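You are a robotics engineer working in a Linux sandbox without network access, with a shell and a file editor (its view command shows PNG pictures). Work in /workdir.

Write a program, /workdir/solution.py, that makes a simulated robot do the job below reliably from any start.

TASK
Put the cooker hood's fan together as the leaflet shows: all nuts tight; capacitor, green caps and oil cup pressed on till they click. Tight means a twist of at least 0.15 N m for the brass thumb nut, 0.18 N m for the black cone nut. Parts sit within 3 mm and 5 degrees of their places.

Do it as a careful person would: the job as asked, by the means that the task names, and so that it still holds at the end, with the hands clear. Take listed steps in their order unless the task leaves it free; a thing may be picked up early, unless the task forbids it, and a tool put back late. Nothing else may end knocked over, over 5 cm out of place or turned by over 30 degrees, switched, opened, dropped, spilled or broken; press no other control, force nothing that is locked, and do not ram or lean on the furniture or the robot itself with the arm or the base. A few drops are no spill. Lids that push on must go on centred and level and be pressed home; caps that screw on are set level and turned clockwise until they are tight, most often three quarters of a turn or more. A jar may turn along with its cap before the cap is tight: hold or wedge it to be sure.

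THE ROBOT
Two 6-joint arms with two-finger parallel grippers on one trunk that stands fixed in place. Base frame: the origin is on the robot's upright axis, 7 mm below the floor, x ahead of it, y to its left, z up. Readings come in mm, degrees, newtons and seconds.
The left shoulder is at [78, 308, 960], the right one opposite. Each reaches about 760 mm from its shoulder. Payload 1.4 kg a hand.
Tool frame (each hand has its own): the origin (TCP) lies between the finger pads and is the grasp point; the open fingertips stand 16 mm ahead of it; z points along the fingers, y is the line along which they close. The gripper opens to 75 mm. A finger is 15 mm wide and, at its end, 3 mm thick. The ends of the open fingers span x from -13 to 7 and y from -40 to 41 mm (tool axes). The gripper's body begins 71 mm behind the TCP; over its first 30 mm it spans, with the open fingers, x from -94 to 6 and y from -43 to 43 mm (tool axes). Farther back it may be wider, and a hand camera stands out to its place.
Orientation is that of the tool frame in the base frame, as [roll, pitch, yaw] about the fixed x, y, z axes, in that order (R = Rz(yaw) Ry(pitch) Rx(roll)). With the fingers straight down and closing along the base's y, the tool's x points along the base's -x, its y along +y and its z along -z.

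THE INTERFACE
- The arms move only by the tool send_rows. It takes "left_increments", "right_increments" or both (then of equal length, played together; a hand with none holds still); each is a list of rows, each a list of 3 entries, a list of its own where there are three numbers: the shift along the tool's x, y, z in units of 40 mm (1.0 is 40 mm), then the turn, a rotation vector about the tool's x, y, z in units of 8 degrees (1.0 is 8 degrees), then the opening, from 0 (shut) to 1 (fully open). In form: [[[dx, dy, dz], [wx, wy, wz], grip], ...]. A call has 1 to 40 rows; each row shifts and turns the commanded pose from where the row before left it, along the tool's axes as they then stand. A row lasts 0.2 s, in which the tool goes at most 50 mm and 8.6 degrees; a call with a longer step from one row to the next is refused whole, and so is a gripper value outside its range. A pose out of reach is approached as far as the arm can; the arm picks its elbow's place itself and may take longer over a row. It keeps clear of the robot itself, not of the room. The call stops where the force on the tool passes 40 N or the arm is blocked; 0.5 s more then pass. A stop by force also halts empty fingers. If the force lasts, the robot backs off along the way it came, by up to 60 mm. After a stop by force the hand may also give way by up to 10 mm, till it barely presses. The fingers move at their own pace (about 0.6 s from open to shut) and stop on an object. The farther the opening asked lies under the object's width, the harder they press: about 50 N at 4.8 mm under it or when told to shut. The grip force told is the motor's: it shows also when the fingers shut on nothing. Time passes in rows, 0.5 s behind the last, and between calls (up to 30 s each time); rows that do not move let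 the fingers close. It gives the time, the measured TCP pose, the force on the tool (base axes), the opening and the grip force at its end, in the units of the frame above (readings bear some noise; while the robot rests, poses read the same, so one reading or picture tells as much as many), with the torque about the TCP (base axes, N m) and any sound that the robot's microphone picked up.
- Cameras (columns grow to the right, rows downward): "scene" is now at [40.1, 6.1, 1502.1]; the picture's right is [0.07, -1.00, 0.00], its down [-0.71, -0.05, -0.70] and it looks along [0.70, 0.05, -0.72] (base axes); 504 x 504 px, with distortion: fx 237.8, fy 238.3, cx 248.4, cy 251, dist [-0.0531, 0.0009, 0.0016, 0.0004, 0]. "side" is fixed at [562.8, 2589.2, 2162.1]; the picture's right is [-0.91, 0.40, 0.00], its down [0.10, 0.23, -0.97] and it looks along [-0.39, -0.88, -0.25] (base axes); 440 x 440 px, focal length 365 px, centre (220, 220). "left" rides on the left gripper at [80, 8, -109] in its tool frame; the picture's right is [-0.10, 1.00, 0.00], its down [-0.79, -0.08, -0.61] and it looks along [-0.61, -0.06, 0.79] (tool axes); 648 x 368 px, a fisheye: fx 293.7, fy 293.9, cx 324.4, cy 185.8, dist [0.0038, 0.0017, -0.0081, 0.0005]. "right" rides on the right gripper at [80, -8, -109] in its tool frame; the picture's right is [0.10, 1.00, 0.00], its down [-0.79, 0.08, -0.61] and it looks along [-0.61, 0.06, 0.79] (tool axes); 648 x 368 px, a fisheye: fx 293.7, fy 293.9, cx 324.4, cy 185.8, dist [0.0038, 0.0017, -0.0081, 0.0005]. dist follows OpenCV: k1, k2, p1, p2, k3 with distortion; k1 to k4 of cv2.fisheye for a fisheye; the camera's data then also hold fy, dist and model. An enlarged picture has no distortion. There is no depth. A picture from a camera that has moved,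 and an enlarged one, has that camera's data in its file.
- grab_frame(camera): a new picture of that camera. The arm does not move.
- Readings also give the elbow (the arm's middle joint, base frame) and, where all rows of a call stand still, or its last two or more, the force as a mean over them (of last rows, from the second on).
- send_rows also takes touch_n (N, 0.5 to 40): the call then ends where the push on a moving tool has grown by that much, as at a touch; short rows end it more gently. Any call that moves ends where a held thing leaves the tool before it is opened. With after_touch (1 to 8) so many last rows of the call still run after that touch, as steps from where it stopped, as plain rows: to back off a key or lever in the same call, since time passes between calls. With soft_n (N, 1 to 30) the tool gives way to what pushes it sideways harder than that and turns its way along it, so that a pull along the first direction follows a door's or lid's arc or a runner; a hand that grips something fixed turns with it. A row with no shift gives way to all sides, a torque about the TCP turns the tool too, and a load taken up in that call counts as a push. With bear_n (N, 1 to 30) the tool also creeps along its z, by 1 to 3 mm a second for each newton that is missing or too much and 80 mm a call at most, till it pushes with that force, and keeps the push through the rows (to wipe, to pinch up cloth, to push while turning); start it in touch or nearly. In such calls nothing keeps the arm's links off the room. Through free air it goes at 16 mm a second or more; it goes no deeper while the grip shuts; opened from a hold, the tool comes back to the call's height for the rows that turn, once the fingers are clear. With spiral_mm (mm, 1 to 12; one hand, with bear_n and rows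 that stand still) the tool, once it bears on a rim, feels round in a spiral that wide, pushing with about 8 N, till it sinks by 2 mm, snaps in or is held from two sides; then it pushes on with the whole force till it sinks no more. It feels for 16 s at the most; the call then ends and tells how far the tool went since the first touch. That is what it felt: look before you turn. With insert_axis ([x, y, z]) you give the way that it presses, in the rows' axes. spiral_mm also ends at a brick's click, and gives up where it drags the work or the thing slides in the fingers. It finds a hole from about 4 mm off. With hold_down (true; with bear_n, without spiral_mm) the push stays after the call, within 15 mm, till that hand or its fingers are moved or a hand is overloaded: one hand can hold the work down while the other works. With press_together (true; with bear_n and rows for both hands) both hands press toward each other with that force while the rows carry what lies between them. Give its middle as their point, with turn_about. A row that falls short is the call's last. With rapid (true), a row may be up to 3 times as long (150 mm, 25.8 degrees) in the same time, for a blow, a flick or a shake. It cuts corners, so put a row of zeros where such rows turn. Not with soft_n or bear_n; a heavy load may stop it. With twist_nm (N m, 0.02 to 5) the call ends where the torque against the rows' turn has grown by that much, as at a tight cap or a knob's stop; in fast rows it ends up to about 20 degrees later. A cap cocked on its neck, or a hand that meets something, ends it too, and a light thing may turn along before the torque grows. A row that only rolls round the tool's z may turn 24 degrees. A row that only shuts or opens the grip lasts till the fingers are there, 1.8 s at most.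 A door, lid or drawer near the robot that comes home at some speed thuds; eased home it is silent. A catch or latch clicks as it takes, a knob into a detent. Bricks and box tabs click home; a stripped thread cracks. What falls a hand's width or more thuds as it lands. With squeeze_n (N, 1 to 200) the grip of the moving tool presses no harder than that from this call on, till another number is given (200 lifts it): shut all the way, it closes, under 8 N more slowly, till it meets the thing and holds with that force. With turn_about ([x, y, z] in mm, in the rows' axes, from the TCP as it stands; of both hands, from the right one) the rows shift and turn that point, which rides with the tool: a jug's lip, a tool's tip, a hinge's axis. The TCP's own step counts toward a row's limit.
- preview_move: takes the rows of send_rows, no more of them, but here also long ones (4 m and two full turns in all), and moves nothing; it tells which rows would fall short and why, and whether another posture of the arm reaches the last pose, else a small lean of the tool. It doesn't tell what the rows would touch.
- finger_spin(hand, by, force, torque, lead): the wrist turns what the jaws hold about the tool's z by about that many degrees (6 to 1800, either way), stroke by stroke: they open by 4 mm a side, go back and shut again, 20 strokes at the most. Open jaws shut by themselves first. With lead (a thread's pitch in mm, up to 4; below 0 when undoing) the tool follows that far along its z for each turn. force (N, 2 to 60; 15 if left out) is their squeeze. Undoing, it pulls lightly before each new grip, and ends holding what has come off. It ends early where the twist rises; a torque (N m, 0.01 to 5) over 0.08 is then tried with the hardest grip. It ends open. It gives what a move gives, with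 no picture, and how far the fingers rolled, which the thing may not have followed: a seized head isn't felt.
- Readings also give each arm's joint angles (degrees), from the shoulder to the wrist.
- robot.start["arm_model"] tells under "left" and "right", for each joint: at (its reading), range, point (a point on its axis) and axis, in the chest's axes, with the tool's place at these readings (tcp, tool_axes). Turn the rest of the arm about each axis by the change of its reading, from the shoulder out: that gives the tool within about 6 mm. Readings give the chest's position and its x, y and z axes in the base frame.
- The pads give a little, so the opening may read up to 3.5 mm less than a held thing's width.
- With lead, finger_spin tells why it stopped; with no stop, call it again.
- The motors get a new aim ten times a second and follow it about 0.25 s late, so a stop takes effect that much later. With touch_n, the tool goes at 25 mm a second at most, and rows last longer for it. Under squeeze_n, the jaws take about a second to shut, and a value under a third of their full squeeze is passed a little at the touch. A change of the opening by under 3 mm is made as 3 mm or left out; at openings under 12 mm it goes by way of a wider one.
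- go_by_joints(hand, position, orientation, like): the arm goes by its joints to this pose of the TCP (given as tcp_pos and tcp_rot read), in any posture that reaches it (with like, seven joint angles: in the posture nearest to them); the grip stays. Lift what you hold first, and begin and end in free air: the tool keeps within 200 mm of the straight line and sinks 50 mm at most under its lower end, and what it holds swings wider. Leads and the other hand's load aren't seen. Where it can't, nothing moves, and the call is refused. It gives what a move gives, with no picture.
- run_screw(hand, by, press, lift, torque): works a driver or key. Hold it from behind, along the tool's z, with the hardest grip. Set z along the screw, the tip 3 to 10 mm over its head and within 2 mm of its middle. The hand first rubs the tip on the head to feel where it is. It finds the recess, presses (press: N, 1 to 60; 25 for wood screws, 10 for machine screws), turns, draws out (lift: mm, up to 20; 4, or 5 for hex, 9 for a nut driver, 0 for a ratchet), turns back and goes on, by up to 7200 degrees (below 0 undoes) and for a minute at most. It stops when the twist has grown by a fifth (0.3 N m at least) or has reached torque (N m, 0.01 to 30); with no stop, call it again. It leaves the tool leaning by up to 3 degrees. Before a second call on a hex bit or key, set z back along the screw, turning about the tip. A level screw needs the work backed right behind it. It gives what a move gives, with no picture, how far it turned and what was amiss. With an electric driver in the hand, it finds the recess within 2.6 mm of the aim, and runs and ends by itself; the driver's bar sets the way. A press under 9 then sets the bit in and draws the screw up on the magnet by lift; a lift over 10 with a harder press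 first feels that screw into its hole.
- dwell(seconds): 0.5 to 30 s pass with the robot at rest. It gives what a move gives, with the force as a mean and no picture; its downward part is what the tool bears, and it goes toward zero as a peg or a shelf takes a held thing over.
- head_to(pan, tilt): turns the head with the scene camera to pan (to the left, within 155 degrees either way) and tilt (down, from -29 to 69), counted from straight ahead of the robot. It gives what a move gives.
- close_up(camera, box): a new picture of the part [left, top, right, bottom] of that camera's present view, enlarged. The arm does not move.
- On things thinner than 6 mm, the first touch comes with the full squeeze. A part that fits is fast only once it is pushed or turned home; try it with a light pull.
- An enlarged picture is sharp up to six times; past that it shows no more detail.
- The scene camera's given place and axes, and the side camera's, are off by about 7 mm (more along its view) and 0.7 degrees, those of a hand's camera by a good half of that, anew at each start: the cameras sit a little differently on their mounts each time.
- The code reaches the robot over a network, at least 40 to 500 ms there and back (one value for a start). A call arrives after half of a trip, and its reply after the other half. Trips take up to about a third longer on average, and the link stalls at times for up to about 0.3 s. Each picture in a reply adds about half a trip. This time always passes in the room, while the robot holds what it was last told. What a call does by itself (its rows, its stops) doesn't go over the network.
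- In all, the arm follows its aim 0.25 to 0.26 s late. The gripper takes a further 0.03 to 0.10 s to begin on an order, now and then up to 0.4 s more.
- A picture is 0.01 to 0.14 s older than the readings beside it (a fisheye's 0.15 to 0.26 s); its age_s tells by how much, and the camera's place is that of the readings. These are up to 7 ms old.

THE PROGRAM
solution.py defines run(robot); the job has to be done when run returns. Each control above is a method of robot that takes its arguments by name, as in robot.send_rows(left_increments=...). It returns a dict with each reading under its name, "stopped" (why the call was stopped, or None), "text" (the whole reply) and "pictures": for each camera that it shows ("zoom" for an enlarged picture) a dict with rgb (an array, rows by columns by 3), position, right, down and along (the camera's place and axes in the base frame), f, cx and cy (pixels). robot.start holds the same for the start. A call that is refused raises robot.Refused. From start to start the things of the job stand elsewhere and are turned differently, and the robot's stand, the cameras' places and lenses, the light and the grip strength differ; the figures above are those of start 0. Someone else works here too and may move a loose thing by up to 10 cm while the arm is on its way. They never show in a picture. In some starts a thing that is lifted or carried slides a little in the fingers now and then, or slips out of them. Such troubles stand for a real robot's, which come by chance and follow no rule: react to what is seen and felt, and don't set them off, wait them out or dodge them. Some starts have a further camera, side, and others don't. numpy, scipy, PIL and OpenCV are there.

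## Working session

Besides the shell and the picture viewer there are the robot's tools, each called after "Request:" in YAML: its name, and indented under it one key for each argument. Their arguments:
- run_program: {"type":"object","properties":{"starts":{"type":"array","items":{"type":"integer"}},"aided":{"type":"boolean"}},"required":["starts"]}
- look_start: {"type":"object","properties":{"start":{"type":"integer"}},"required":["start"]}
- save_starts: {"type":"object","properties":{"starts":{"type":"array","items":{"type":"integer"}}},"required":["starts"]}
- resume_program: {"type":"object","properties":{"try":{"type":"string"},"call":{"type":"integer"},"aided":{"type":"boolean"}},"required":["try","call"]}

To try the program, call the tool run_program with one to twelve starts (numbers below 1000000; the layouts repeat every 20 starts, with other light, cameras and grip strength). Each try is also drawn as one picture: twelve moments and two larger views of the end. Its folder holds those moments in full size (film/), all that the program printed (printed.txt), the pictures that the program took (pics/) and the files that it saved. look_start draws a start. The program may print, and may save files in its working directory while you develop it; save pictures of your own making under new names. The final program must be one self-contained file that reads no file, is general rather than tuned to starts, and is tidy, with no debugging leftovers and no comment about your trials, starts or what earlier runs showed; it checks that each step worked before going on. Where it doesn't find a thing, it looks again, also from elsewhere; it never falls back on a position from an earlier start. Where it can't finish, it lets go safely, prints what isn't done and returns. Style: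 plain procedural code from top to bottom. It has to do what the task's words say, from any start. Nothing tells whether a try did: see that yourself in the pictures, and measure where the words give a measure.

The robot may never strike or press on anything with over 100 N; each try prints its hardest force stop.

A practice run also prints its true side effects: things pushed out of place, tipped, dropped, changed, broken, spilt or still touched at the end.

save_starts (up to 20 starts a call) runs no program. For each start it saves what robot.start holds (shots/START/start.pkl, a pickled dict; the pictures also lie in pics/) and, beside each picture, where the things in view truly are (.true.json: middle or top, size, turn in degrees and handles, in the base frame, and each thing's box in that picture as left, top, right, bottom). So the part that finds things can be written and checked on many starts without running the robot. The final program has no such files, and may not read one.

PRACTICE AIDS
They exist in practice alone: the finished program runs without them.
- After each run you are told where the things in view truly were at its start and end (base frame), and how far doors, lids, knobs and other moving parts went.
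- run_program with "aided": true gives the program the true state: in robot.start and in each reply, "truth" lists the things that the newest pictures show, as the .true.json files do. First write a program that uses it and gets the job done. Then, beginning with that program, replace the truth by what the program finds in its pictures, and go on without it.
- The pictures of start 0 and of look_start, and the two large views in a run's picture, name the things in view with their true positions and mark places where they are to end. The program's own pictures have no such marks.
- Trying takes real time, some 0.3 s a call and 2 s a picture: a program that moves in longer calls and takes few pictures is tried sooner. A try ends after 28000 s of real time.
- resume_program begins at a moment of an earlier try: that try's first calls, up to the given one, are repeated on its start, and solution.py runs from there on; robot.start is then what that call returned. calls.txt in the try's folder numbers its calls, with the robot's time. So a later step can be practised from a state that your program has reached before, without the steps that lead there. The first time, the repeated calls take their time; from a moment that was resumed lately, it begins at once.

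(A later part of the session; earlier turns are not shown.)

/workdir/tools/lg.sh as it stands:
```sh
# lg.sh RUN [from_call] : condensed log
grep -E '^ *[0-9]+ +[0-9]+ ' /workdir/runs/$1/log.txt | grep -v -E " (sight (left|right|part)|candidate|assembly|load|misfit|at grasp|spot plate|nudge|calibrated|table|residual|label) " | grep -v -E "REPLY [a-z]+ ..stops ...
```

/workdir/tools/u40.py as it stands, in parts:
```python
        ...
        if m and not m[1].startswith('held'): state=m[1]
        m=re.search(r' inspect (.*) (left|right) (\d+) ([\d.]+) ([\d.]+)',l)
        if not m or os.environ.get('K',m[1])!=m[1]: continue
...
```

```bash
cd /workdir && cat src/m8b_seat.py
```

```text
# ------------------------------------------------------------- seating a part

# The leaflet's steps: the kind, its places on the plate, its height over the table
# when it is home, and its height when it first meets what it goes on.
STEPS = {'capacitor': ([(89.7, -85)], 12, 22.5), 'rubber mount': (STUDS, 12, 37.6), 'motor': ([AXIS], 24, 37.6),
         'thumb nut': (STUDS, 28, 37.6), 'spacer': ([AXIS], 58, 97), 'impeller': ([AXIS], 70, 97),
         'cone nut': ([AXIS], 88, 97), 'housing': ([AXIS], 12, 26.6), 'green cap': (POSTS, 120.7, 131.6),
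         'grease guard': ([AXIS], 125.7, 134), 'oil cup': ([AXIS], 153.3, 167.7)}
CLICKING = ('capacitor', 'green cap', 'oil cup')
SCREWED = {'thumb nut': 0.15, 'cone nut': 0.18}      # the twist, in N m, that counts as tight
FIRST_TWIST = rot_z(-15)
CENTRED_ON = {'spacer': 'motor', 'impeller': 'motor', 'cone nut': 'motor', 'grease guard': 'housing',
              'oil cup': 'grease guard'}
MATING_RING = {'motor': (62, 0), 'housing': (100, 105), 'grease guard': (49, 0)}    # radius and height


def fitted(kind=None):
    return [part for part in things() if 'seat' in part and kind in (None, part['kind'])]


def loose(kind=None):
    return [part for part in things(WORLD['plate']) if 'seat' not in part and kind in (None, part['kind'])]


def home_of(kind, place):
    """A part's place in the plate's frame."""
    if kind in CENTRED_ON:
        place = fitted(CENTRED_ON[kind])[0]['seat'][:2, 3]
    return pose(np.eye(3), (*place, STEPS[kind][1]))


def over(seat, height):
    """The pose above a seat at this height over the table."""
    return WORLD['plate']['pose'] @ pose(seat[:3, :3], (*seat[:2, 3], height))


def approach_height(kind, seat):
    """The height at which a part clears all that stands round its place."""
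    standing = np.vstack([apply(part.get('seat', np.eye(4)), SHAPES[part['kind']]['skin'])
                          for part in [WORLD['plate']] + fitted()])
    near = np.hypot(*(standing - seat[:3, 3]).T[:2]) < SHAPES[kind]['girth'] + 8
    return standing[near, 2].max() + 16


def placings(hand, kind, home):
    """The cost and the azimuth on the plate of the best way to seat a part in each class of grasp."""
    top = approach_height(kind, home)
    frames = [over(home, height) for height in np.linspace(home[2, 3], top, 3 + int((top - home[2, 3]) / 45))]
    if kind in SCREWED:
        frames.append(over(home @ pose(FIRST_TWIST), home[2, 3] + 6))
    points, blockers = obstacles(near=frames[1][:3, 3] + 60 * UP), blockers_for(hand, *loose())
    entry = over(home, STEPS[kind][2])
    best = {}
    for grasp in grasps_of(kind, UPRIGHT_TILTS):
        azimuth, tilt, side = grasp
        grip = grasp_pose(kind, grasp)
        cost = posture_cost(hand, [frame @ grip for frame in frames], open_width(kind, grasp) - 3, points, 1.5)
        if cost is not None:
            cost += abs(tilt - 12) * (1 if kind in CLICKING else 0.5)
            if kind not in BIG_KINDS:
                cost += 50 * hidden_share(hand, entry @ grip, entry[:3, 3], 6, blockers)
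            key = azimuth % YAW_PERIOD.get(kind, 15), tilt, side
            best[key] = min(best.get(key, (math.inf,)), (cost, azimuth))
    return best


def best_transfer(part, frame, ways):
    """The best hand and grasp with which a part goes from frame straight to its seat, or None."""
    options = []
    for hand in SIDE:
        for cost, grasp in picks(hand, part, frame, {key[1] for key in ways[hand]}):
            key = grasp[0] % YAW_PERIOD.get(part['kind'], 15), *grasp[1:]
            if key in ways[hand]:
                options.append((cost + ways[hand][key][0], hand, grasp, ways[hand][key][1] - grasp[0]))
    return min(options, default=None)


def sight_assembly(hand, view, doubt, *but):
    """Measures where the plate, with all that is on it, lies as this hand sees it."""
    plate = WORLD['plate']
    parts = [part for part in fitted() if part['home'] and all(part is not other for other in but)]
    model = model_of('plate') + [(SHAPES[part['kind']], part['seat']) for part in parts]
    blockers = blockers_for(hand, plate, *parts)
    found = fit(view, model, plate['pose'], doubt, blockers, widths=(5, 3, 2, 1.3, 1))
    note('assembly', view['n'], found['score'], difference(found['pose'], plate['pose']))  #DEV
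    DEV['assembly'] = (model, found['pose'], blockers)  #DEV
    if found['score'] > 0.35:
        plate['pose'], plate['doubt'] = found['pose'], found['doubt']
    return found['score'] > 0.35


def level_plate():
    frame = WORLD['plate']['pose']
    WORLD['plate']['pose'] = pose(rot_z(heading(frame[:3, 0])), (*frame[:2, 3], WORLD['table']))


def sight_widely(hand, *but):
    """A first, wide look at the assembly from a new posture."""
    level_plate()
    top = max([part['seat'][2, 3] for part in fitted()], default=0)
    behind_housing = (ARM[hand]['part'] or {}).get('kind') == 'housing'
    view = photograph(hand, apply(WORLD['plate']['pose'], (10 + 0.6 * top) * UP), 400 if behind_housing else 200)
    seen = sight_assembly(hand, view, spread(2, 2, 1, 0.3, 0.3, 0.5), *but)
    show(view, 'wide', DEV['assembly'])  #DEV
    return seen


def sight_joint(hand, sway=0.4):
    """Looks closely at the held part and at its place together. Such a look tells little of the distance."""
    view, depth = photograph_load(hand), np.r_[0.95 * sway * unit(sight_line(hand)), 0, 0, 0]
    sight_assembly(hand, view, WORLD['plate']['doubt'] + spread(*[sway] * 3, *[sway / 6] * 3) - np.outer(depth, depth))
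    sight_load(hand, view)
    show(view, 'joint', DEV['assembly'], (model_of(ARM[hand]['part']['kind']), tool_now(hand) @ ARM[hand]['hold']))  #DEV


def misfit(hand, seat):
    """The shift that takes the held part's holes to the tips that go into them, and the turn."""
    kind = ARM[hand]['part']['kind']
    ring = pose(np.eye(3), MATING_RING.get(kind, (0, 0))[1] * UP)
    here, goal = tool_now(hand) @ ARM[hand]['hold'] @ ring, over(seat, STEPS[kind][2]) @ ring
    error = difference(goal, here)
    if kind not in YAW_PERIOD:
        error[3:] = vector_of(swing(here[:3, 2], goal[:3, 2]))
    return error


def mating_point(hand):
    """The middle of the held part's holes, in the tool's frame."""
    return apply(ARM[hand]['hold'], MATING_RING.get(ARM[hand]['part']['kind'], (0, 0))[1] * UP)


def shift_load(hand, step, speed=6):
    tool = tool_now(hand)
    return glide(hand, shifted(turned_about(tool, apply(tool, mating_point(hand)), rotation_of(step[3:])), step[:3]), speed)


def aiming_step(hand, seat, offset):
    """By how much a turn of the shoulder joint alone would miss the place, and the joint step that mends it."""
    kind = ARM[hand]['part']['kind']
    radius = MATING_RING.get(kind, (20,))[0]
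    error = misfit(hand, seat)
    gap, hover = -error[2], 2.5 + radius * math.radians(length(error[3:5]) + tilt_of(seat))
    arc = jacobian(hand, ARM[hand]['q'], mating_point(hand))[:3, 1]
    error[:3] -= arc * error[2] / arc[2] - offset
    yaw_lever = radius * (kind in YAW_PERIOD)
    step = correction(hand, error, mating_point(hand), yaw_lever)
    step[1] += (hover - gap) / arc[2]
    step[1] *= not -1.8 < step[1] * arc[2] < 1
    return math.hypot(*error[:2], yaw_lever * math.radians(error[5]), max(0, gap - hover - 2.5)), step


def line_up(hand, seat, offset):
    """Nudges the held part till it hovers in line with its place, as the camera confirms."""
    for look in range(4):
        for _ in range(9):
            miss, step = aiming_step(hand, seat, offset)
            if miss < 0.3 + 0.1 * look:
                break
            nudge(hand, np.clip(step, -2.5, 2.5))
        if look == 0:
            sight_widely(hand)
        sight_joint(hand)
        note('lined up', look, aiming_step(hand, seat, offset)[0], misfit(hand, seat))  #DEV
        if aiming_step(hand, seat, offset)[0] < 0.45 + 0.1 * look:
            break


def land(hand, seat, depth):
    """Lowers the part with the shoulder joint alone, so that the other joints keep their aim."""
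    arm = ARM[hand]
    rest, shoulder_joint = at_rest(hand, arm['q']), np.eye(6)[1]
    turn = (misfit(hand, seat)[2] - depth) / jacobian(hand, arm['q'], mating_point(hand))[2, 1] + 0.8
    send(hand, [rest + shoulder_joint * (drag(hand, arm['q'])[1] + turn * t) for t in np.linspace(0, 1, 8)])


def hover_over(hand, seat, offset):
    """Brings the held part square over its place, first sideways and then down; tells whether it got there."""
    sight_joint(hand)
    for _ in range(3):
        error = misfit(hand, seat)
        if -error[2] < 36 or length(error[:2]) < 3 and length(error[3:5]) < 2:
            break
        shift_load(hand, error * (1, 1, 0, 1, 1, 1))
        sight_joint(hand, 0.8)
    for hover in (30, 8, 8):
        error = misfit(hand, seat)
        if -error[2] > hover + 6 or hover == 8 and (length(error[3:5]) > 1.2 or length(error[:2]) > 4):
            shift_load(hand, error + np.r_[hover * UP + offset, 0, 0, 0], 10)
            if -misfit(hand, seat)[2] > hover + 20:
                note('HELD UP', misfit(hand, seat))  #DEV
                return False
            if -error[2] > hover + 15:
                sight_widely(hand)
    sight_joint(hand, 0.8)
    if not is_holding(hand) or length(misfit(hand, seat)[3:5]) > 6:
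        return False
    line_up(hand, seat, offset)
    return True


def sight_line(hand):
    """The line from the camera to the held part, along which its place is least sure, for each level mm."""
    line = apply(tool_now(hand), mating_point(hand)) - camera_now(hand)[:3, 3]
    return line / length(line[:2])


def slip_on(hand, seat, offset):
    """Lands the held part on its stud, shaft or rim, and tells whether it went on. Rubber needs a wiggle."""
    if not hover_over(hand, seat, offset):
        return False
    land(hand, seat, 5)
    sight_joint(hand, 1.2)
    rubber = ARM[hand]['part']['kind'] == 'rubber mount'
    if rubber and misfit(hand, seat)[2] < 6.5:
        note('WIGGLE', misfit(hand, seat))  #DEV
        push(hand, *[rot_z(angle) @ (2.5, 0, -3.5) for angle in (0, 90, 180, 270)], -4 * UP)
        sight_joint(hand, 1.2)
    error = misfit(hand, seat)
    note('LANDED', ARM[hand]['part']['kind'], DEV['n'], error, ARM[hand]['force'])  #DEV
    return error[2] > (5.8 if rubber else 2.5) and length(error[:2]) < (4 if rubber else 2.8) and length(error[3:5]) < 10


def start_nut(hand, seat, offset):
    """Lands a nut a little short of its thread and slides it on, so that it drops; tells whether it landed."""
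    away = sight_line(hand) * (1, 1, 0)
    if not hover_over(hand, seat, offset - 0.5 * away):
        return False
    land(hand, seat, 2)
    push(hand, 2.2 * away - 2 * UP, -2 * UP)
    sight_joint(hand, 1.2)
    note('LANDED', ARM[hand]['part']['kind'], DEV['n'], misfit(hand, seat), ARM[hand]['force'])  #DEV
    return True


def has_caught(hand, seat):
    """Gives a landed nut a first twist, and tells whether it then resists a light pull."""
    tool, centred = tool_now(hand), length(misfit(hand, seat)[:2]) < 5
    bear_along(hand, turned_about(tool, apply(tool, mating_point(hand)), FIRST_TWIST), -2 * UP, 6)
    push(hand, 3 * UP)
    note('PULLED', (tool_now(hand) - tool)[:3, 3], ARM[hand]['force'])  #DEV
    moved = (tool_now(hand) - tool)[:3, 3]
    if centred and moved[2] < 6 and length(moved[:2]) < 7:
        return True
    glide(hand, shifted(tool, 8 * UP), 6)
    return False


def wedge_in(hand, seat, offset):
    """Dips a corner of the capacitor into its socket, slides it into the socket's corner and rights it there."""
    axes = over(seat, 0)[:3, :2]
    signs = np.where((shoulder(hand) - over(seat, 0)[:3, 3]) @ axes > 0, 1, -1)
    along, across = (axes * signs).T
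    leaning = seat @ pose(rotation_of((-8 * signs[1], 5 * signs[0], 0)))
    if not hover_over(hand, leaning, offset - 5 * (along + across)):
        return False
    land(hand, leaning, 1)
    push(hand, *[a * along + b * across for a, b in ((2, 2), (3.5, 3.5), (5, 1), (1, 5), (2, 2))])
    sight_joint(hand, 1.2)
    tool, before = tool_now(hand), misfit(hand, seat)
    corner = min(apply(tool @ ARM[hand]['hold'], SHAPES['capacitor']['skin']), key=lambda point: point[2])
    if length(before[:2]) < 4:
        bear_along(hand, turned_about(tool, corner, rotation_of(before[3:])), 1.8 * (along + across) - 2 * UP, 1)
        push(hand, -5 * UP)
        sight_joint(hand, 1.5)
    error = misfit(hand, seat)
    note('LANDED capacitor', DEV['n'], before, error, ARM[hand]['force'])  #DEV
    return error[2] - before[2] > 2.2 and length((error - before)[:2]) < 2


def engage(hand, seat):
    """Gets the held part started on its place. A miss leaves it at a known height, which tells how far off it was."""
    kind, offset = ARM[hand]['part']['kind'], np.zeros(3)
    start = wedge_in if kind == 'capacitor' else start_nut if kind in SCREWED else slip_on
    for attempt in range(6):
        landed = start(hand, seat, offset)
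        if not is_holding(hand):
            break
        sunk, line = misfit(hand, seat)[2], sight_line(hand)
        if (landed and has_caught(hand, seat)) if kind in SCREWED else (landed or WORLD['clicked']):
            return True
        if attempt % 2 or kind == 'capacitor' or sunk > 6:
            offset = 0.3 * attempt * rot_z(137 * attempt)[:, 0]
        else:
            offset = np.clip((0.7 * (kind not in SCREWED) - sunk) / line[2], -1.8, 1.8) * line * (1, 1, 0)
        rise(hand, max(misfit(hand, seat)[2] + 6, 1), 6)
    return False


def push_home(hand, seat):
    """Lowers the held part to its seat and presses it down, till it clicks if it is to click."""
    kind = ARM[hand]['part']['kind']
    _, home, entry = STEPS[kind]
    shift_load(hand, misfit(hand, seat) * (0, 0, 1, 1, 1, 0) + np.r_[(home - entry) * UP, 0, 0, 0], 5)
    for force in (8, 14, 20, 26, 31) if kind in CLICKING else (5,):
        push(hand, -force * UP)
        note('bear', force, ARM[hand]['force'], misfit(hand, seat), ARM[hand]['width'])  #DEV
        if WORLD['clicked']:
            break
    relax(hand)


def centre_guard(hand):
    """Lifts the guard by the cup that has clicked onto it and sets it on the plate's axis; returns the cup's seat."""
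    guard = fitted('grease guard')[0]
    guard.update(seat=pose(np.eye(3), STEPS['grease guard'][1] * UP), home=False)
    _, home, entry = STEPS['oil cup']
    seat = pose(np.eye(3), home * UP)
    sight_widely(hand)
    note('CENTRE?', misfit(hand, seat))  #DEV
    if length(misfit(hand, seat)[:2]) > 1.2:
        ARM[hand]['part']['weight'] = guard.get('weight', 1)
        for attempt in range(6):
            error = misfit(hand, seat) * (1, 1, 1, 0, 0, 0) + (0, 0, home + 3 - entry, 0, 0, 0)
            note('CENTRE', error)  #DEV
            if length(error[:2]) < 0.7 + 0.1 * attempt:
                break
            nudge(hand, correction(hand, np.clip(error, -3, 3), mating_point(hand)))
            sight_widely(hand)
        land(hand, seat, entry - home - 2)
        relax(hand)
        sight_widely(hand); note('CENTRED', misfit(hand, seat))  #DEV
    return seat


def sight_seat(hand, part, sway):
    """Measures how a part sits on the assembly, and tells whether it is there at all."""
    kind = part['kind']
    view, blockers = photograph(hand, middle_of(part), 1.1 * SHAPES[kind]['size'] + 20), blockers_for(hand, part)
    sight_assembly(hand, view, WORLD['plate']['doubt'] + spread(*[sway] * 3, *[sway / 5] * 3), part)
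    expected = over(part['goal'], part['seat'][2, 3])
    play, tilt = 0.03 * min(SHAPES[kind]['girth'], 30), 0.7 if kind in SCREWED else 2
    doubt = spread(play, play, 3, tilt, tilt, 1)
    found = fit(view, model_of(kind), expected, doubt, blockers, widths=(7, 4, 2.5, 1.5, 1))
    show(view, 'seat %.2f' % found['score'], DEV['assembly'], (model_of(kind), found['pose'], blockers))  #DEV
    note('SEAT', kind, view['n'], found['score'], (invert(WORLD['plate']['pose']) @ found['pose'])[:3, 3], tilt_of(found['pose']))  #DEV
    if found['score'] > 0.4:
        part['seat'] = invert(WORLD['plate']['pose']) @ found['pose']
    return found['score'] > 0.4


def measure_seat(hand, part):
    return sight_widely(hand, part) and sight_seat(hand, part, 0.1)


def is_centred(part):
    """Whether a part sits straight on its place. The bounds widen to those of the task with each refit."""
    error, leeway = difference(part['seat'], part['goal']), min(part.get('refits', 0), 2)
    return length(error[:2]) < 2.4 + 0.3 * leeway and length(error[3:]) < 4 + 0.5 * leeway


def is_down(part):
    return part['seat'][2, 3] - part['goal'][2, 3] < 1.6 + 0.5 * min(part.get('refits', 0), 2)


def leave_on(hand, seat):
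    """Presses the held part home, unless it is to be screwed, and lets go if it stayed on; tells whether it did."""
    part = ARM[hand]['part']
    if part['kind'] in SCREWED:
        relax(hand)
    else:
        push_home(hand, seat)
        sight_joint(hand, 1.5)
        error = misfit(hand, seat)
        note('PUSHED', error)  #DEV
        on_tip = part['kind'] == 'rubber mount' and error[2] < 9
        if not WORLD['clicked'] and (on_tip or length(error[:2]) > 5 or length(error[3:5]) > 14):
            rise(hand, max(error[2], 0) + 15)
            return False
    if part['kind'] == 'oil cup' and WORLD['clicked']:
        seat = centre_guard(hand)
    let_go(hand, 18 if part['kind'] == 'housing' else 9)
    proud = max((part['pose'] - WORLD['plate']['pose'] @ seat)[2, 3], 0)
    part.update(goal=seat, seat=shifted(seat, proud * UP), home=False)
    rise(hand, 25)
    return True


def put_on(hand, seat):
    """Carries the held part to its seat, puts it on and lets go; tells whether it went on."""
    kind = ARM[hand]['part']['kind']
    height = approach_height(kind, seat)
    WORLD['clicked'] = False
    save_state('held%d' % DEV['calls'])  #DEV
    above = joints_for(hand, over(seat, height) @ invert(ARM[hand]['hold']), -3)
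    if not (travel(hand, above) and is_holding(hand) and sight_widely(hand)):
        return False
    if engage(hand, seat) and leave_on(hand, seat):
        return True
    if is_holding(hand):
        rise(hand, max(height - STEPS[kind][2] + misfit(hand, seat)[2], 1), 8)
    return False
```

```bash
cd /workdir && cat src/m8c_screw.py src/m8d_plate.py src/m9_run.py
```

```text
# ------------------------------------------------------------------ screwing

def turning_pose(part, height, azimuth, tilt):
    return over(pose(np.eye(3), part['goal'][:3, 3]), height) @ grasp_pose(part['kind'], (azimuth, tilt, 0))


def strokes_on(part, hand, tilt, points, least):
    """The runs of falling azimuths through which a hand can turn a nut, each after its worth. They begin in its sight."""
    run, roll, blockers = [], 0, blockers_for(hand, part, *loose())
    for azimuth in range(720, 0, -8):
        tools = [turning_pose(part, STEPS[part['kind']][1] + extra, azimuth, tilt) for extra in (0, 8, 25)]
        if posture_cost(hand, tools, GRIPS[part['kind']][0] + 12, points, least) is None:
            run = []
            continue
        last, roll = roll, joints_for(hand, tools[0])[5]
        run = run * int(abs(roll - last) < 30)
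        if run or not any(hidden_share(hand, tool, middle_of(part), 8, blockers) for tool in tools[::2]):
            run = run + [azimuth]
        if len(run) > 2:
            yield 8 * len(run) - 3 * abs(tilt - 15) * min(1, len(run) / 20), hand, tilt, run


def widest_stroke(part):
    """The hand, the tilt and the azimuths of the longest clockwise stroke on a nut, with less room if need be."""
    points, strokes = obstacles(part, near=middle_of(part) + 60 * UP), []
    points = points[points[:, 2] > WORLD['table'] + STEPS[part['kind']][1] + 2]
    for least in (6, 4, 2.5):
        for hand, tilt in itertools.product(SIDE, range(3, 43, 3)):
            strokes += strokes_on(part, hand, tilt, points, least)
        if strokes and len(max(strokes)[3]) > 7:
            break
    if not strokes:
        raise RuntimeError('no hand can turn the %s' % part['kind'])
    return max(strokes)[1:]


def sweep(hand, tools, opening):
    """Works the jaws, then takes the tool through these poses; tells whether nothing stopped it."""
    arm = ARM[hand]
    wait, arm['opening'] = [arm['aim']] * (0 if opening == arm['opening'] else 2), opening
    corners = [q for q in (joints_for(hand, tool, -5) for tool in tools) if q is not None]
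    path = paced(hand, [arm['q']] + corners, 40)
    aims = leading_aims(hand, path)
    return send(hand, wait + aims + [aims[-1], at_rest(hand, path[-1])], squeeze_n=200)


def firm_twists(kind, twists, share=1.2):
    """Which of these readings pass that of the freely running nut by this share of the twist that is asked for."""
    return np.array(twists) - min(np.median(twists), 0.1) > share * SCREWED[kind]


def turn_nut(hand, part, tools, twists, step):
    """Grips a nut and turns it through these poses, reading its twist at each step; returns how far it got."""
    arm, kind, reached = ARM[hand], part['kind'], 0
    while reached < len(tools) - 1 and firm_twists(kind, twists).sum() < 2:
        ahead = tools[reached + 1:][:1 if firm_twists(kind, twists, 0.7)[-3:].any() else step]
        if not sweep(hand, ahead, 0) or arm['width'] < GRIPS[kind][0] - 4:
            return min(range(len(tools)), key=lambda i: abs(difference(tools[i], tool_now(hand))[5]))
        reached += len(ahead)
        twists.append(arm['torque'][2])
    return reached


def screw_down(part, attempt):
    """Turns a nut clockwise, stroke by stroke, till it is down and has twice taken more than the twist asked for."""
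    kind = part['kind']
    width, home = GRIPS[kind][0], STEPS[kind][1]
    hand, tilt, azimuths = widest_stroke(part)
    azimuths = azimuths[min(2 * attempt, len(azimuths) - 3):]
    note('STROKE', hand, tilt, azimuths[0], azimuths[-1])  #DEV
    ARM[hand]['opening'] = width + 12
    above = joints_for(hand, turning_pose(part, home + 25, azimuths[0], tilt), -5)
    if not (travel(hand, above) and measure_seat(hand, part)):
        return False
    height, allowance, twists, tight = part['seat'][2, 3], np.zeros(3), [0.05, 0.05], False
    glide(hand, turning_pose(part, height, azimuths[0], tilt), 8)
    turns = (azimuths[0] - azimuths[-1]) / 360
    for stroke in range(int(13 / turns)):
        firm = firm_twists(kind, twists)
        if stroke % 3 == 0 or firm.any():
            if not sight_seat(hand, part, 1):
                break
            height = max(part['seat'][2, 3], home)
            tight = firm.sum() >= 2 and is_down(part)
            if tight:
                break
            if not (is_down(part) and firm[-4:].any()):
                twists = list(np.array(twists)[~firm])
        tools = [turning_pose(part, max(height + (azimuth - azimuths[0]) / 360, home), azimuth, tilt)
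                 for azimuth in azimuths]
        trim(hand, tools[0], 1.8)
        count = len(twists)  #DEV
        reached = turn_nut(hand, part, tools, twists, 3 if height - turns < home + 1.5 else len(tools))
        note('TURN', stroke, height, ARM[hand]['width'], reached, np.array(twists[count:]), WORLD['stop'])  #DEV
        height = max(height - turns * reached / len(tools), home)
        back = [turning_pose(part, height, azimuth, tilt) for azimuth in azimuths[:max(reached, 1)][::-1]]
        sweep(hand, [shifted(tool, allowance * i / len(back)) for i, tool in enumerate(back, 1)], width + 12)
        allowance = np.clip(allowance + 0.6 * difference(back[-1], tool_now(hand))[:3], -5, 5)
    rise(hand, 25)
    return tight
# ------------------------------------------------- pulling the plate within reach

def plate_track(handle, shift):
    """The poses through which the plate goes, turning as it trails, when this point of it is pulled."""
    frames = [WORLD['plate']['pose']]
    for _ in range(3):
        lever = frames[-1][:3, :2] @ handle
        turn = rot_z(math.degrees(np.cross(lever, shift / 3)[2] / (lever @ lever + 125 ** 2)))
        frames.append(shifted(turned_about(frames[-1], frames[-1][:3, 3] + lever, turn), shift / 3))
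    return frames[1:]


def in_the_way(frames):
    """The loose parts that the plate would sweep on this track."""
    def is_swept(part, frame, margin):
        points = apply(invert(frame) @ part['pose'], SHAPES[part['kind']]['skin'])
        return (np.abs(points) < PLATE_SLAB + margin)[:, :2].all(axis=1).any()

    return [part for part in loose() if any(is_swept(part, *at) for at in zip(frames, (4, 8, 12)))]


def plate_cost(frame, margin):
    """How badly the plate lies there: too far or too near, askew, or close to a mat or the table's edge."""
    skin = SHAPES['plate']['skin']
    rim = apply(frame, skin[skin[:, 2] < 5])
    gaps = [(np.abs(apply(invert(mat), rim)) - corner)[:, :2].max(axis=1).min() for mat, corner in WORLD['mats']]
    gaps.append(apply(invert(WORLD['bench']), rim)[:, 0].min() - WORLD['edge'] + 6)
    askew = (heading((invert(WORLD['bench']) @ frame)[:3, 0]) + 45) % 90 - 45
    strain = sum(max(0, length((frame[:3, 3] - shoulder(hand))[:2]) - 410) ** 2 for hand in SIDE) / 200
    strain += max(0, 405 - frame[0, 3]) ** 2 / 15
    return strain + sum(max(0, margin - gap) ** 2 for gap in gaps) / 2 + askew ** 2 / 10


def handle_grasp(handle, shift):
    """The best hand and pose of the tool, as low as can be, for a pull on a post or stud; or None."""
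    options = []
    for height in (32, 45, 60) if handle in POSTS else (24,):
        point = apply(WORLD['plate']['pose'], (*handle, height))
        others, own = obstacles(WORLD['plate'], *fitted(), near=point), obstacles(near=point)
        for hand, azimuth, tilt in itertools.product(SIDE, AZIMUTHS, UPRIGHT_TILTS):
            axes = rot_z(azimuth) @ rot_y(-tilt) @ FINGERS_DOWN
            tools = [pose(axes, point - axes @ (PAD + back * UP)) for back in (0, 20, 40)]
            taking = posture_cost(hand, tools, 30, own, 6)
            leaving = taking and posture_cost(hand, [shifted(tool, shift) for tool in tools], 30, others, 6)
            if leaving:
                options.append((taking + leaving + height + 0.3 * abs(tilt - 36), hand, tools[0]))
    return min(options, key=lambda option: option[0])[1:] if options else None


def pull_plate(handle, shift):
    """Slides the plate by one of its posts or studs; tells whether a hand could get at that."""
    plate, grasp = WORLD['plate'], handle_grasp(handle, shift)
    if grasp is None:
        return False
    hand, tool = grasp
    grip, backward = invert(plate['pose']) @ tool, pose(np.eye(3), -40 * UP)
    note('PULL', hand, grip[:3, 3], 180 - tilt_of(tool), shift, difference(plate_track(handle, shift)[-1], plate['pose'])); before = plate['pose']  #DEV
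    ARM[hand]['opening'] = 30
    if not travel(hand, joints_for(hand, tool @ backward)):
        return False
    if not sight_widely(hand):
        return search_for_plate(hand)
    glide(hand, plate['pose'] @ grip)
    trim(hand, plate['pose'] @ grip)
    set_jaws(hand, 0)
    start = tool_now(hand)
    bear_along(hand, shifted(start, shift + 8 * unit(shift)), 5 * unit(shift), 7)
    relax(hand)
    plate['pose'] = plate_track(handle, (tool_now(hand) - start)[:3, 3] * (1, 1, 0))[-1]
    set_jaws(hand, 30)
    glide(hand, tool_now(hand) @ backward)
    pivot = apply(plate['pose'], (*handle, 0))
    if not find_plate(hand, [turned_about(plate['pose'], pivot, rot_z(yaw)) for yaw in range(-30, 31, 2)], 6):
        search_for_plate(hand)
    note('pulled', difference(plate['pose'], before))  #DEV
    return True


def find_plate(hand, guesses, sway):
    """Looks for the plate within some sway mm of each of these poses."""
    plate = WORLD['plate']
    view = photograph(hand, middle_of(plate), 200 + 4 * sway)
    model = model_of('plate') + [(SHAPES[part['kind']], part['seat']) for part in fitted()]
    blockers, doubt = blockers_for(hand, plate, *fitted()), spread(sway, sway, 1, 0.3, 0.3, 3)
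    guesses = sorted([align(view, model, guess, doubt, blockers) for guess in guesses], key=lambda guess: -guess[1])
    fits = [fit(view, model, guess, doubt, blockers, widths=(8, 5, 3.5, 2.5, 1.5, 1)) for guess, _ in guesses[:6]]
    found = max(fits, key=lambda other: other['score'])
    show(view, 'plate %.2f' % found['score'], (model, found['pose'], blockers))  #DEV
    note('find plate', view['n'], found['score'])  #DEV
    if found['score'] > 0.45:
        plate['pose'] = found['pose']
    return found['score'] > 0.45


def search_for_plate(hand):
    """Looks at the plate from afar, and round its place if it is not there; tells whether it has been moved."""
    plate = WORLD['plate']
    for _ in range(4):
        go_and_look(hand, middle_of(plate), 330, plate, *fitted())
        if sight_widely(hand):
            return False
        frame, steps = plate['pose'], range(-100, 101, 40)
        if find_plate(hand, [frame @ pose(rot_z(yaw), (x, y, 0))
                             for x, y, yaw in itertools.product(steps, steps, range(-30, 31, 5))], 15):
            return True
    raise RuntimeError('the back plate was lost')


def bring_plate():
    """Clears the plate's way and pulls it to where the hands can work on it from above."""
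    shifts = [WORLD['bench'][:3, :2] @ (-depth, across) for depth in range(0, 121, 15) for across in range(-24, 25, 8)]
    stuck, barred = [], []
    for _ in range(10):
        level_plate()
        frame = WORLD['plate']['pose']
        pulls = [(plate_cost(frame, 0) - 22, None, None, [])]
        for handle, shift in itertools.product(set(POSTS + STUDS) - set(barred), shifts):
            if length(shift) > 25 and angle_between(frame[:3, :2] @ handle, shift) < 70:
                track = plate_track(handle, shift)
                parts = in_the_way(track)
                cost = plate_cost(track[-1], 18) + 0.05 * length(shift) + sum(25 + 999 * (id(part) in stuck) for part in parts)
                pulls.append((cost, handle, shift, parts))
        _, handle, shift, parts = min(pulls, key=lambda pull: pull[0])
        if handle is None:
            break
        if parts:
            stuck += [] if move_away(parts[0]) else [id(parts[0])]
        elif not pull_plate(handle, shift):
            barred.append(handle)
# ---------------------------------------------------------------------- run

def wake(robot):
    """Sets up the records and takes both arms to their resting place."""
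    WORLD.clear()
    WORLD.update(robot=robot, plate={'kind': 'plate'}, parts=[], mats=[], walls=np.zeros((0, 3)),
                 clicked=False, surprise=None, slack=0, random=np.random.default_rng(1))
    for hand in SIDE:
        ARM[hand] = {'calibration': CALIBRATION_GUESS, 'stiction': np.full((2, 6), 0.5), 'opening': 75,
                     'part': None, 'failed grasps': [], 'camera offsets': []}
    take_readings(robot.start)
    for hand in SIDE:
        reset_command(hand)
        if DEV.get('resume'): continue  #DEV
        swing_to(hand, np.r_[ARM[hand]['q'][0], HOME[1:]])
        swing_to(hand, HOME)
        ARM[hand]['cast'] = colour_cast(take_view(hand, FISHEYE_CENTRE, 184))
        note('cast', ARM[hand]['cast'])  #DEV


def next_loose(kind):
    """A loose part of this kind. If none is known, or if a big part has gone, it is looked for from other sides."""
    for roll in (15, -15, 0, None):
        lacking = [big for big in BIG_KINDS if not loose(big) + fitted(big)] + [kind] * (not loose(kind))
        if not lacking:
            break
        if roll is None:
            raise RuntimeError('the %s was not found' % lacking[0])
        take_stock(survey(roll))
    return min(loose(kind), key=lambda part: (part.get('tries', 0) // 4 - 2 * is_over_plate(middle_of(part)),
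                                              middle_of(part)[0]))


def fetch_and_put_on(kind, place):
    """Gets a part of this kind onto its place, standing it upright first if need be."""
    home = home_of(kind, place)
    for attempt in range(16):
        review()
        part = next_loose(kind)
        part['tries'] = part.get('tries', 0) + 1
        WORLD['slack'] = 0.4 * np.clip(attempt - 4, 0, 7)
        if not inspect(part):
            continue
        level_plate()
        ways = {hand: placings(hand, kind, home) for hand in SIDE}
        ease = {hand: min(ways[hand].values(), default=(999,))[0] for hand in SIDE}
        part['pose'] = levelled(part)
        plan = best_transfer(part, part['pose'], ways)
        note('PLAN', kind, plan, ease, time.process_time())  #DEV
        limit = min(ease.values()) + 45 + 12 * attempt
        if plan is None or plan[0] > limit:
            placer = min(SIDE, key=ease.get)
            if regrasp(part, placer, lambda at: (best_transfer(part, at, ways) or (999,))[0] < limit, plan is None):
                continue
        if plan is None:
            make_room_for(part)
            continue
        _, hand, grasp, yaw = plan
        if pick(hand, part, grasp):
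            if put_on(hand, home @ pose(rot_z(yaw))):
                return hand, part, grasp
            put_aside(hand, grasp)
            if search_for_plate(hand):
                bring_plate()
    raise RuntimeError('the %s could not be put on' % kind)


def refit(hand, part, grasp):
    """Takes hold of a part that does not sit right, to press it again or to put it on anew."""
    only_press = part['kind'] in CLICKING and (WORLD['clicked'] or is_centred(part))
    seat = part.pop('seat')
    part.update(pose=WORLD['plate']['pose'] @ seat, refits=part.get('refits', 0) + 1)
    if not take_hold(hand, part, grasp):
        part['seat'] = seat
    elif only_press:
        leave_on(hand, part['goal'])
    elif lift(hand, 28):
        put_on(hand, part['goal'])
    put_aside(hand, grasp)


def is_on(hand, part):
    """Measures how a part sits. If it does not show, looks for the plate and then for the part from elsewhere."""
    if measure_seat(hand, part):
        return True
    if search_for_plate(hand):
        bring_plate()
    return go_and_look(hand, middle_of(part), 170, part) and measure_seat(hand, part)


def secure(hand, part, grasp):
    """Checks a part that was put on, and sees to it that it is home and fast; tells whether it is."""
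    kind = part['kind']
    for attempt in range(4):
        if 'seat' not in part or not is_on(hand, part):
            break
        if kind in SCREWED:
            if screw_down(part, attempt):
                return True
        elif is_centred(part) and is_down(part) and (WORLD['clicked'] or kind not in CLICKING or attempt > 1):
            return True
        elif attempt < 3:
            refit(hand, part, grasp)
    return False


def clear_for_housing():
    """Moves away the parts that the hands could hardly get at with the housing on the plate."""
    housing = {'kind': 'housing', 'seat': home_of('housing', AXIS)}

    def is_shut_in(part):
        frame = levelled(part)
        WORLD['parts'].append(housing)
        count = sum(len(picks(hand, part, frame, tilts_near(frame), *loose('housing'))) for hand in SIDE)
        WORLD['parts'].pop()
        note('shut in?', part['kind'], count)  #DEV
        return count < 6

    for _ in range(6):
        near = [part for part in loose() if part['kind'] != 'housing'
                and length((middle_of(part) - middle_of(housing))[:2]) < 240]
        part = next(filter(is_shut_in, near), None)
        if part is None or not move_away(part):
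            break


def mount(kind, place):
    """One step of the leaflet."""
    if kind == 'housing':
        clear_for_housing()
    for _ in range(4):
        hand, part, grasp = fetch_and_put_on(kind, place)
        if secure(hand, part, grasp):
            part.update(home=True, seat=shifted(part['goal'], (part['seat'] - part['goal'])[:3, 3] * (0.8, 0.8, 0)))
            return
        note('NOT SECURED', kind)  #DEV
        search_for_plate(hand)
        if 'seat' in part:
            look_again(hand, part)
    raise RuntimeError('the %s does not sit as it should' % kind)


def get_ready():
    calibrate()
    views = survey(0)
    map_table(views)
    take_stock(views)
    for kind, (count, *_) in LOOKS.items():
        if len(loose(kind)) < count:
            take_stock(survey(15))
            break
    save_state('stock')  #DEV
    bring_plate()
    save_state('plate')  #DEV


def run(robot):
    to_do = [(kind, place) for kind, (places, _, _) in STEPS.items() for place in places]
    wake(robot)
    try:
        get_ready()
        while to_do:
            note('==== STEP', 17 - len(to_do), to_do[0][0])  #DEV
            mount(*to_do[0])
            save_state(str(17 - len(to_do)))  #DEV
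            to_do.pop(0)
        print('The fan is put together.')
    except (RuntimeError, robot.Refused) as trouble:
        note(traceback.format_exc())  #DEV
        print('Stopped, as %s. Not done: %s.' % (trouble, ', '.join(kind for kind, _ in to_do)))
    for hand in SIDE:
        if ARM[hand]['part']:
            set_down(hand, ARM[hand]['part']['pose'])
    if 'table' in WORLD:
        park()
```

```bash
cd /workdir && for r in runs/055_start*; do echo "== $r: clicks $(grep -ciE 'REPLY.*(click|snap)' $r/log.txt) nopath $(grep -c 'NO PATH' $r/log.txt) bump $(grep -c BUMP $r/log.txt) lost $(grep -c LOST $r/log.txt) notsec $(grep -c 'NOT SECURED' $r/log.txt) yaw $(grep -c 'YAW JUMP' $r/log.txt) wrong $(grep -c 'WRONG WAY' $r/log.txt) heldup $(grep -c 'HELD UP' $r/log.txt) picks $(grep -c PICK $r/log.txt) landed $(grep -c LANDED $r/log.txt) noregrasp $(grep -c 'NO REGRASP' $r/log.txt)"; awk '/==== STEP/{if(s!="")printf "%s:%d/%d ", s, l, p; s=$5; l=0; p=0} /LANDED/{l++} /PLAN/{p++} END{printf "%s:%d/%d\n", s, l, p}' $r/log.txt; done; cat tools/tw.sh
```

```text
== runs/055_start219: clicks 5 nopath 0 bump 0 lost 0 notsec 0 yaw 0 wrong 0 heldup 0 picks 22 landed 17 noregrasp 0
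0:1/2 1:1/1 2:1/1 3:1/1 4:1/1 5:1/1 6:1/1 7:1/1 8:1/2 9:1/1 10:1/2 11:1/1 12:1/1 13:1/1 14:1/1 15:1/1 16:1/3
== runs/055_start220: clicks 5 nopath 0 bump 0 lost 0 notsec 0 yaw 0 wrong 0 heldup 0 picks 21 landed 17 noregrasp 0
0:1/2 1:1/1 2:1/1 3:1/1 4:1/1 5:1/1 6:1/1 7:1/1 8:1/1 9:1/1 10:1/1 11:1/1 12:1/2 13:1/3 14:1/1 15:1/1 16:1/1
== runs/055_start221: clicks 5 nopath 0 bump 0 lost 0 notsec 0 yaw 0 wrong 0 heldup 0 picks 18 landed 17 noregrasp 0
0:1/2 1:1/1 2:1/1 3:1/1 4:1/1 5:1/1 6:1/1 7:1/1 8:1/1 9:1/1 10:1/1 11:1/1 12:1/1 13:1/1 14:1/1 15:1/1 16:1/1
== runs/055_start222: clicks 5 nopath 0 bump 0 lost 0 notsec 0 yaw 1 wrong 0 heldup 0 picks 21 landed 18 noregrasp 0
0:1/3 1:1/1 2:1/1 3:1/1 4:1/1 5:2/1 6:1/1 7:1/1 8:1/1 9:1/1 10:1/1 11:1/2 12:1/1 13:1/1 14:1/2 15:1/1 16:1/1
== runs/055_start225: clicks 5 nopath 0 bump 0 lost 0 notsec 0 yaw 0 wrong 0 heldup 0 picks 25 landed 18 noregrasp 0
0:1/3 1:1/1 2:1/1 3:1/1 4:1/1 5:1/1 6:1/1 7:1/1 8:1/1 9:1/1 10:2/1 11:1/2 12:1/1 13:1/3 14:1/4 15:1/1 16:1/1
== runs/055_start226: clicks 5 nopath 0 bump 1 lost 1 notsec 0 yaw 1 wrong 0 heldup 0 picks 20 landed 17 noregrasp 0
0:1/2 1:1/1 2:1/1 3:1/1 4:1/1 5:1/1 6:1/1 7:1/1 8:1/1 9:1/1 10:1/1 11:1/2 12:1/1 13:1/1 14:1/1 15:1/2 16:1/1
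== runs/055_start229: clicks 5 nopath 0 bump 0 lost 0 notsec 0 yaw 0 wrong 0 heldup 0 picks 18 landed 17 noregrasp 0
0:1/2 1:1/1 2:1/1 3:1/1 4:1/1 5:1/1 6:1/1 7:1/1 8:1/1 9:1/1 10:1/1 11:1/1 12:1/1 13:1/1 14:1/1 15:1/1 16:1/1
== runs/055_start231: clicks 5 nopath 0 bump 0 lost 0 notsec 0 yaw 0 wrong 0 heldup 0 picks 25 landed 17 noregrasp 0
0:1/3 1:1/1 2:1/1 3:1/1 4:1/1 5:1/1 6:1/1 7:1/1 8:1/1 9:1/1 10:1/1 11:1/1 12:1/1 13:1/1 14:1/2 15:1/1 16:1/6
== runs/055_start232: clicks 5 nopath 0 bump 0 lost 0 notsec 0 yaw 0 wrong 0 heldup 0 picks 21 landed 24 noregrasp 0
0:1/2 1:8/2 2:1/1 3:1/1 4:1/1 5:1/1 6:1/1 7:1/1 8:1/1 9:1/1 10:1/1 11:1/1 12:1/1 13:1/1 14:1/1 15:1/2 16:1/1
== runs/055_start235: clicks 5 nopath 0 bump 0 lost 0 notsec 0 yaw 0 wrong 0 heldup 0 picks 24 landed 19 noregrasp 0
0:1/3 1:1/1 2:1/1 3:1/1 4:1/1 5:1/1 6:1/1 7:1/1 8:2/1 9:1/1 10:1/1 11:1/1 12:1/1 13:1/3 14:1/3 15:2/1 16:1/2
== runs/055_start236: clicks 5 nopath 0 bump 0 lost 0 notsec 0 yaw 0 wrong 0 heldup 0 picks 20 landed 18 noregrasp 0
0:1/3 1:1/1 2:1/1 3:2/1 4:1/1 5:1/1 6:1/1 7:1/1 8:1/1 9:1/1 10:1/1 11:1/2 12:1/1 13:1/1 14:1/1 15:1/1 16:1/1
== runs/055_start239: clicks 5 nopath 0 bump 1 lost 1 notsec 0 yaw 1 wrong 0 heldup 0 picks 23 landed 23 noregrasp 0
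0:1/2 1:1/1 2:1/1 3:2/1 4:1/1 5:1/1 6:1/1 7:1/1 8:6/5 9:1/1 10:1/2 11:1/1 12:1/1 13:1/1 14:1/1 15:1/1 16:1/1
# tw.sh RUN : last twists of each nut
awk '/STROKE/{if(s)print substr(s,length(s)-70);s="";printf "%s %s %s: ",$4,$5,$6-$7} /TURN/{t=$0;sub(/.*\[/,"",t);gsub(/0\./,".",t);gsub(/ +/," ",t);s=s " h" $5 " " t} END{print substr(s,length(s)-70)}' /workdir/runs/$1/log.txt
```

```bash
cd /workdir && cat runs/055_start*/log.txt | grep REPLY | sed -E 's/^ *[0-9]+ +[0-9]+ //; s/[-0-9.]+/N/g; s/(left|right)/H/g' | cut -c1-220 | sort | uniq -c | sort -rn | head -20
```

```text
    769 REPLY H ['stops so far: N, the hardest at N N']
     55 REPLY H ['heard: snap']
      4 REPLY H ['heard: snap', 'stops so far: N, the hardest at N N']
      2 REPLY H ['stopped in row N (H hand): the held thing H the tool; the commanded pose is now the measured one']
      1 REPLY H ['heard: snap', 'stops so far: N, the hardest at N N', 'stopped in row N (H hand): the force on the tool passed its limit at N N (the readings are from after the stop); the commanded pose is now the measured one'
```

```bash
cd /workdir && for s in 219 220 221 222 225 226 229 231 232 235 236 239; do echo "== $s"; sh tools/tw.sh 055_start$s | cut -c1-100; done
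```

```text
== 219
left 6 136: .04 .04 .06 .03 .01]  h29.36  . -.01 -.05 .01 .08 .08]  h29.0 .44 .52] 
left 24 120: 4 .03 .06 .02 .05]  h28 .07 .02 .06 .03 .15]  h28 .01 .13 .18 .36 .48] 
right 21 128: 01]  h29.16 -.01 .04 .01 .03 .03 .03]  h28.82 .03 .06 .07 .03 .31 .46] 
left 15 216: 6 .03 .05]  h88.89 .05 .05 .03 .05 .02 .05 .04 .1 .43]  h88.28 .1 .34] 
== 220
left 21 88: 6]  h29.34 .04 .03 .03 .02]  h29.11 . .05 .08 .09]  h28.78 .2 .37 .48] 
left 18 120:  .02 .06 .05 .06 .06]  h28.74 .06 .02 .03 .03 .11]  h28.2 .18 .27 .43] 
right 21 152: .02 .02 .08 .03]  h28  .05 .01 . . .04 -.01 .03]  h28 .02 .09 .24 .29] 
left 12 216:   h88.87  . .01 .01 .03 .06 -.01 .02 .01 .16]  h88.29 .09 .22 .36 .41] 
== 221
left 15 96: 3 .03]  h29.94 .03]  h29.7  .1 -.02 -.01 .01]  h29.45 .04 .09 .46 .48] 
left 6 64: 1 .04]  h28.76 .06 .01 .05]  h28.61 -.03 .04 .08]  h28.45 .12 .37 .56] 
right 21 152: 02 .03 -.02]  h28  .01 .04 .02 -.01 .01 .01 .01]  h28 .02 .11 .29 .43] 
left 15 216: 5 .04 . -.04]  h89.01 .04 .03 .06 .04 .04 .03 .06 .01 .46]  h88.33 .5] 
== 222
left 9 144:   .02 . .02 -.01 . -.01]  h29.02 .01 .01 . . .06 .28]  h28.96 .15 .36] 
left 18 112:  .04 .05 -.01]  h29.09 .04 .08 .08 .05 .07]  h28.8 .2 .05 .12 .28 .39] 
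right 21 80: .83 .08 .03 .04 .03]  h28.63 .03 .01 .04 .04]  h28.35 .16 .19 .34 .52] 
left 15 208: h89.05 .07 .03 .07 .02 .05 .07 .02 .04 .08]  h88.49 . .04 .03 .46 .69] 
== 225
right 15 152:  .09 .04]  h29.25  .03 -.01 .02 .05 .02 -.01 .01]  h28.85 .04 .23 .29] 
right 18 184: 2 .06 .01]  h29.25  .02 .08 .06 -.01 .03 .06 .02 .21]  h28.76 .28 .4 ] 
left 18 208: 4 .03 .05 .06 .06 .03 .02 .06]  h28.83  .02 .03 -.01 -.01 .16 .28 .36] 
left 15 216: .02 .03 .09]  h88.88 .03 .04 .01 .02 .04 .01 .02 .02 .28]  h88.15 .31] 
== 226
left 6 136: 4]  h30.93 .05]  h30.57 .07]  h30.21 .03]  h29.95 .12]  h29.6 .42 .51] 
left 18 128:  .01 .03 .03]  h28.29 .04 . .04 .04 .02 .07]  h28 .05 .05 .07 .31 .41] 
right 21 152:  .08]  h28.25  .01 .02 .01 -.02 .02 .07 -.01]  h28 .08 .08 .2 .34 .35] 
left 15 216: ]  h88.77 -.02 -.01 -.01 . .01 -.03 .03 -.03 .18]  h88.19 .25 .39 .61] 
== 229
left 6 136:   h30.6 .03]  h30.25 .03]  h29.4 .04 . .06 .04 .08 .09]  h29.05 .4 .5] 
left 18 120: .01 .01 .05 .01 -.05]  h28.7 .04 .07 .04 .07 .07]  h28.51 .11 .48 .53] 
right 21 152: .01 .07 .01]  h28 .06 .05 .02 .02 . .05 .06]  h28 .07 .06 .22 .37 .32] 
left 15 208: 9.04 .09 .02 .01 .01 .06 .05 .03 .06 .07]  h88.49 .02 .01 .13 .27 .43] 
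== 231
right 24 48: 4 .05]  h28.97 .04 .05]  h28.57 .05 .05]  h28.45 .06 .24]  h28.26 .27] 
left 18 120: .1 .02 .05 .02 .05 .02]  h28.79  .03 .02 -.02 .03 .12]  h28.5 .42 .47] 
right 21 152: 06 .06 .1 .07]  h28  .04 .02 -.01 .01 . .02 .01]  h28 .03 .18 .29 .36] 
right 21 128: .02 .07]  h88.96 .01 . . .02 . . ]  h88.63  .05 -.01 -.03 .13 .43 .53] 
== 232
left 15 136: .05 .03 .05 .04 .01]  h29.18  .04 .05 .02 -.01 . .08]  h28.82 .43 .54] 
left 18 208: .01 .03 .04 .01 .02 -.01 .08 .03 .02]  h28.81 .09 .04 .07 .13 .35 .34] 
left 21 176:  .05 .07]  h28.76 .02 .06 .01 .06 .08 .04 .14 .21]  h28.27 .2 .28 .42] 
left 15 216: 4 .03]  h88.82  .05 -.05 .02 . .01 -.01 .07 -.01 .06]  h88.24 .37 .5 ] 
== 235
left 6 136: 0.52 .03]  h30.16 .05]  h29.45 .05 .01 .01 . .02 .14]  h29.09 .53 .52] 
left 24 120: 8.79 .02 .07 .03 .07 .08]  h28.48 -.01 . .05 .07 .05]  h28.19 .32 .39] 
right 27 104: 03 .01 .04 .05 .05]  h28.67  .02 -.02 .06 .1 .14]  h28.25 .21 .27 .42] 
left 15 208: ]  h89.08 .05 .04 .08 .05 .1 .06 .02 .04 .05]  h88.52 . . .04 .35 .51] 
== 236
left 15 96: 62 -.02 .02 .01 .02]  h29.37 .02 .03 .04 .14]  h29.13 .21 .07 .04 .29] 
left 21 96:  h28.82 .07 . .02 .04]  h28.57 .06 .02 .01 .01]  h28.33 .07 . .32 .44] 
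left 21 192:   h28.69 .03 .07 .07 .05 .05 .06 .06 .04]  h28.18 .08 .02 .22 .39 .51] 
left 15 208:   h89.05 .07 .04 .03 .06 .03 .04 .03 .03 .03]  h88.49 .03 .03 .26 .35] 
== 239
left 6 136:  .01]  h29.46 .02 .05 .05 .05 .05 .03]  h28.98 .04 .05 .04 .1 .26 .42] 
left 24 120: 05 .05 .01]  h28.44 .05 .05 .03 .06 .16]  h28.12 -.04 .07 .21 .28 .49] 
right 21 120: .07 .06 .02 .03 .01]  h29.37 .04 .02 .04 .05 .06]  h29.01 .09 .42 .53] 
left 15 216: .07 .07]  h88.97  .02 .04 . -.01 -.02 . -.03 .06 .04]  h88.39 .35 .52] 
```

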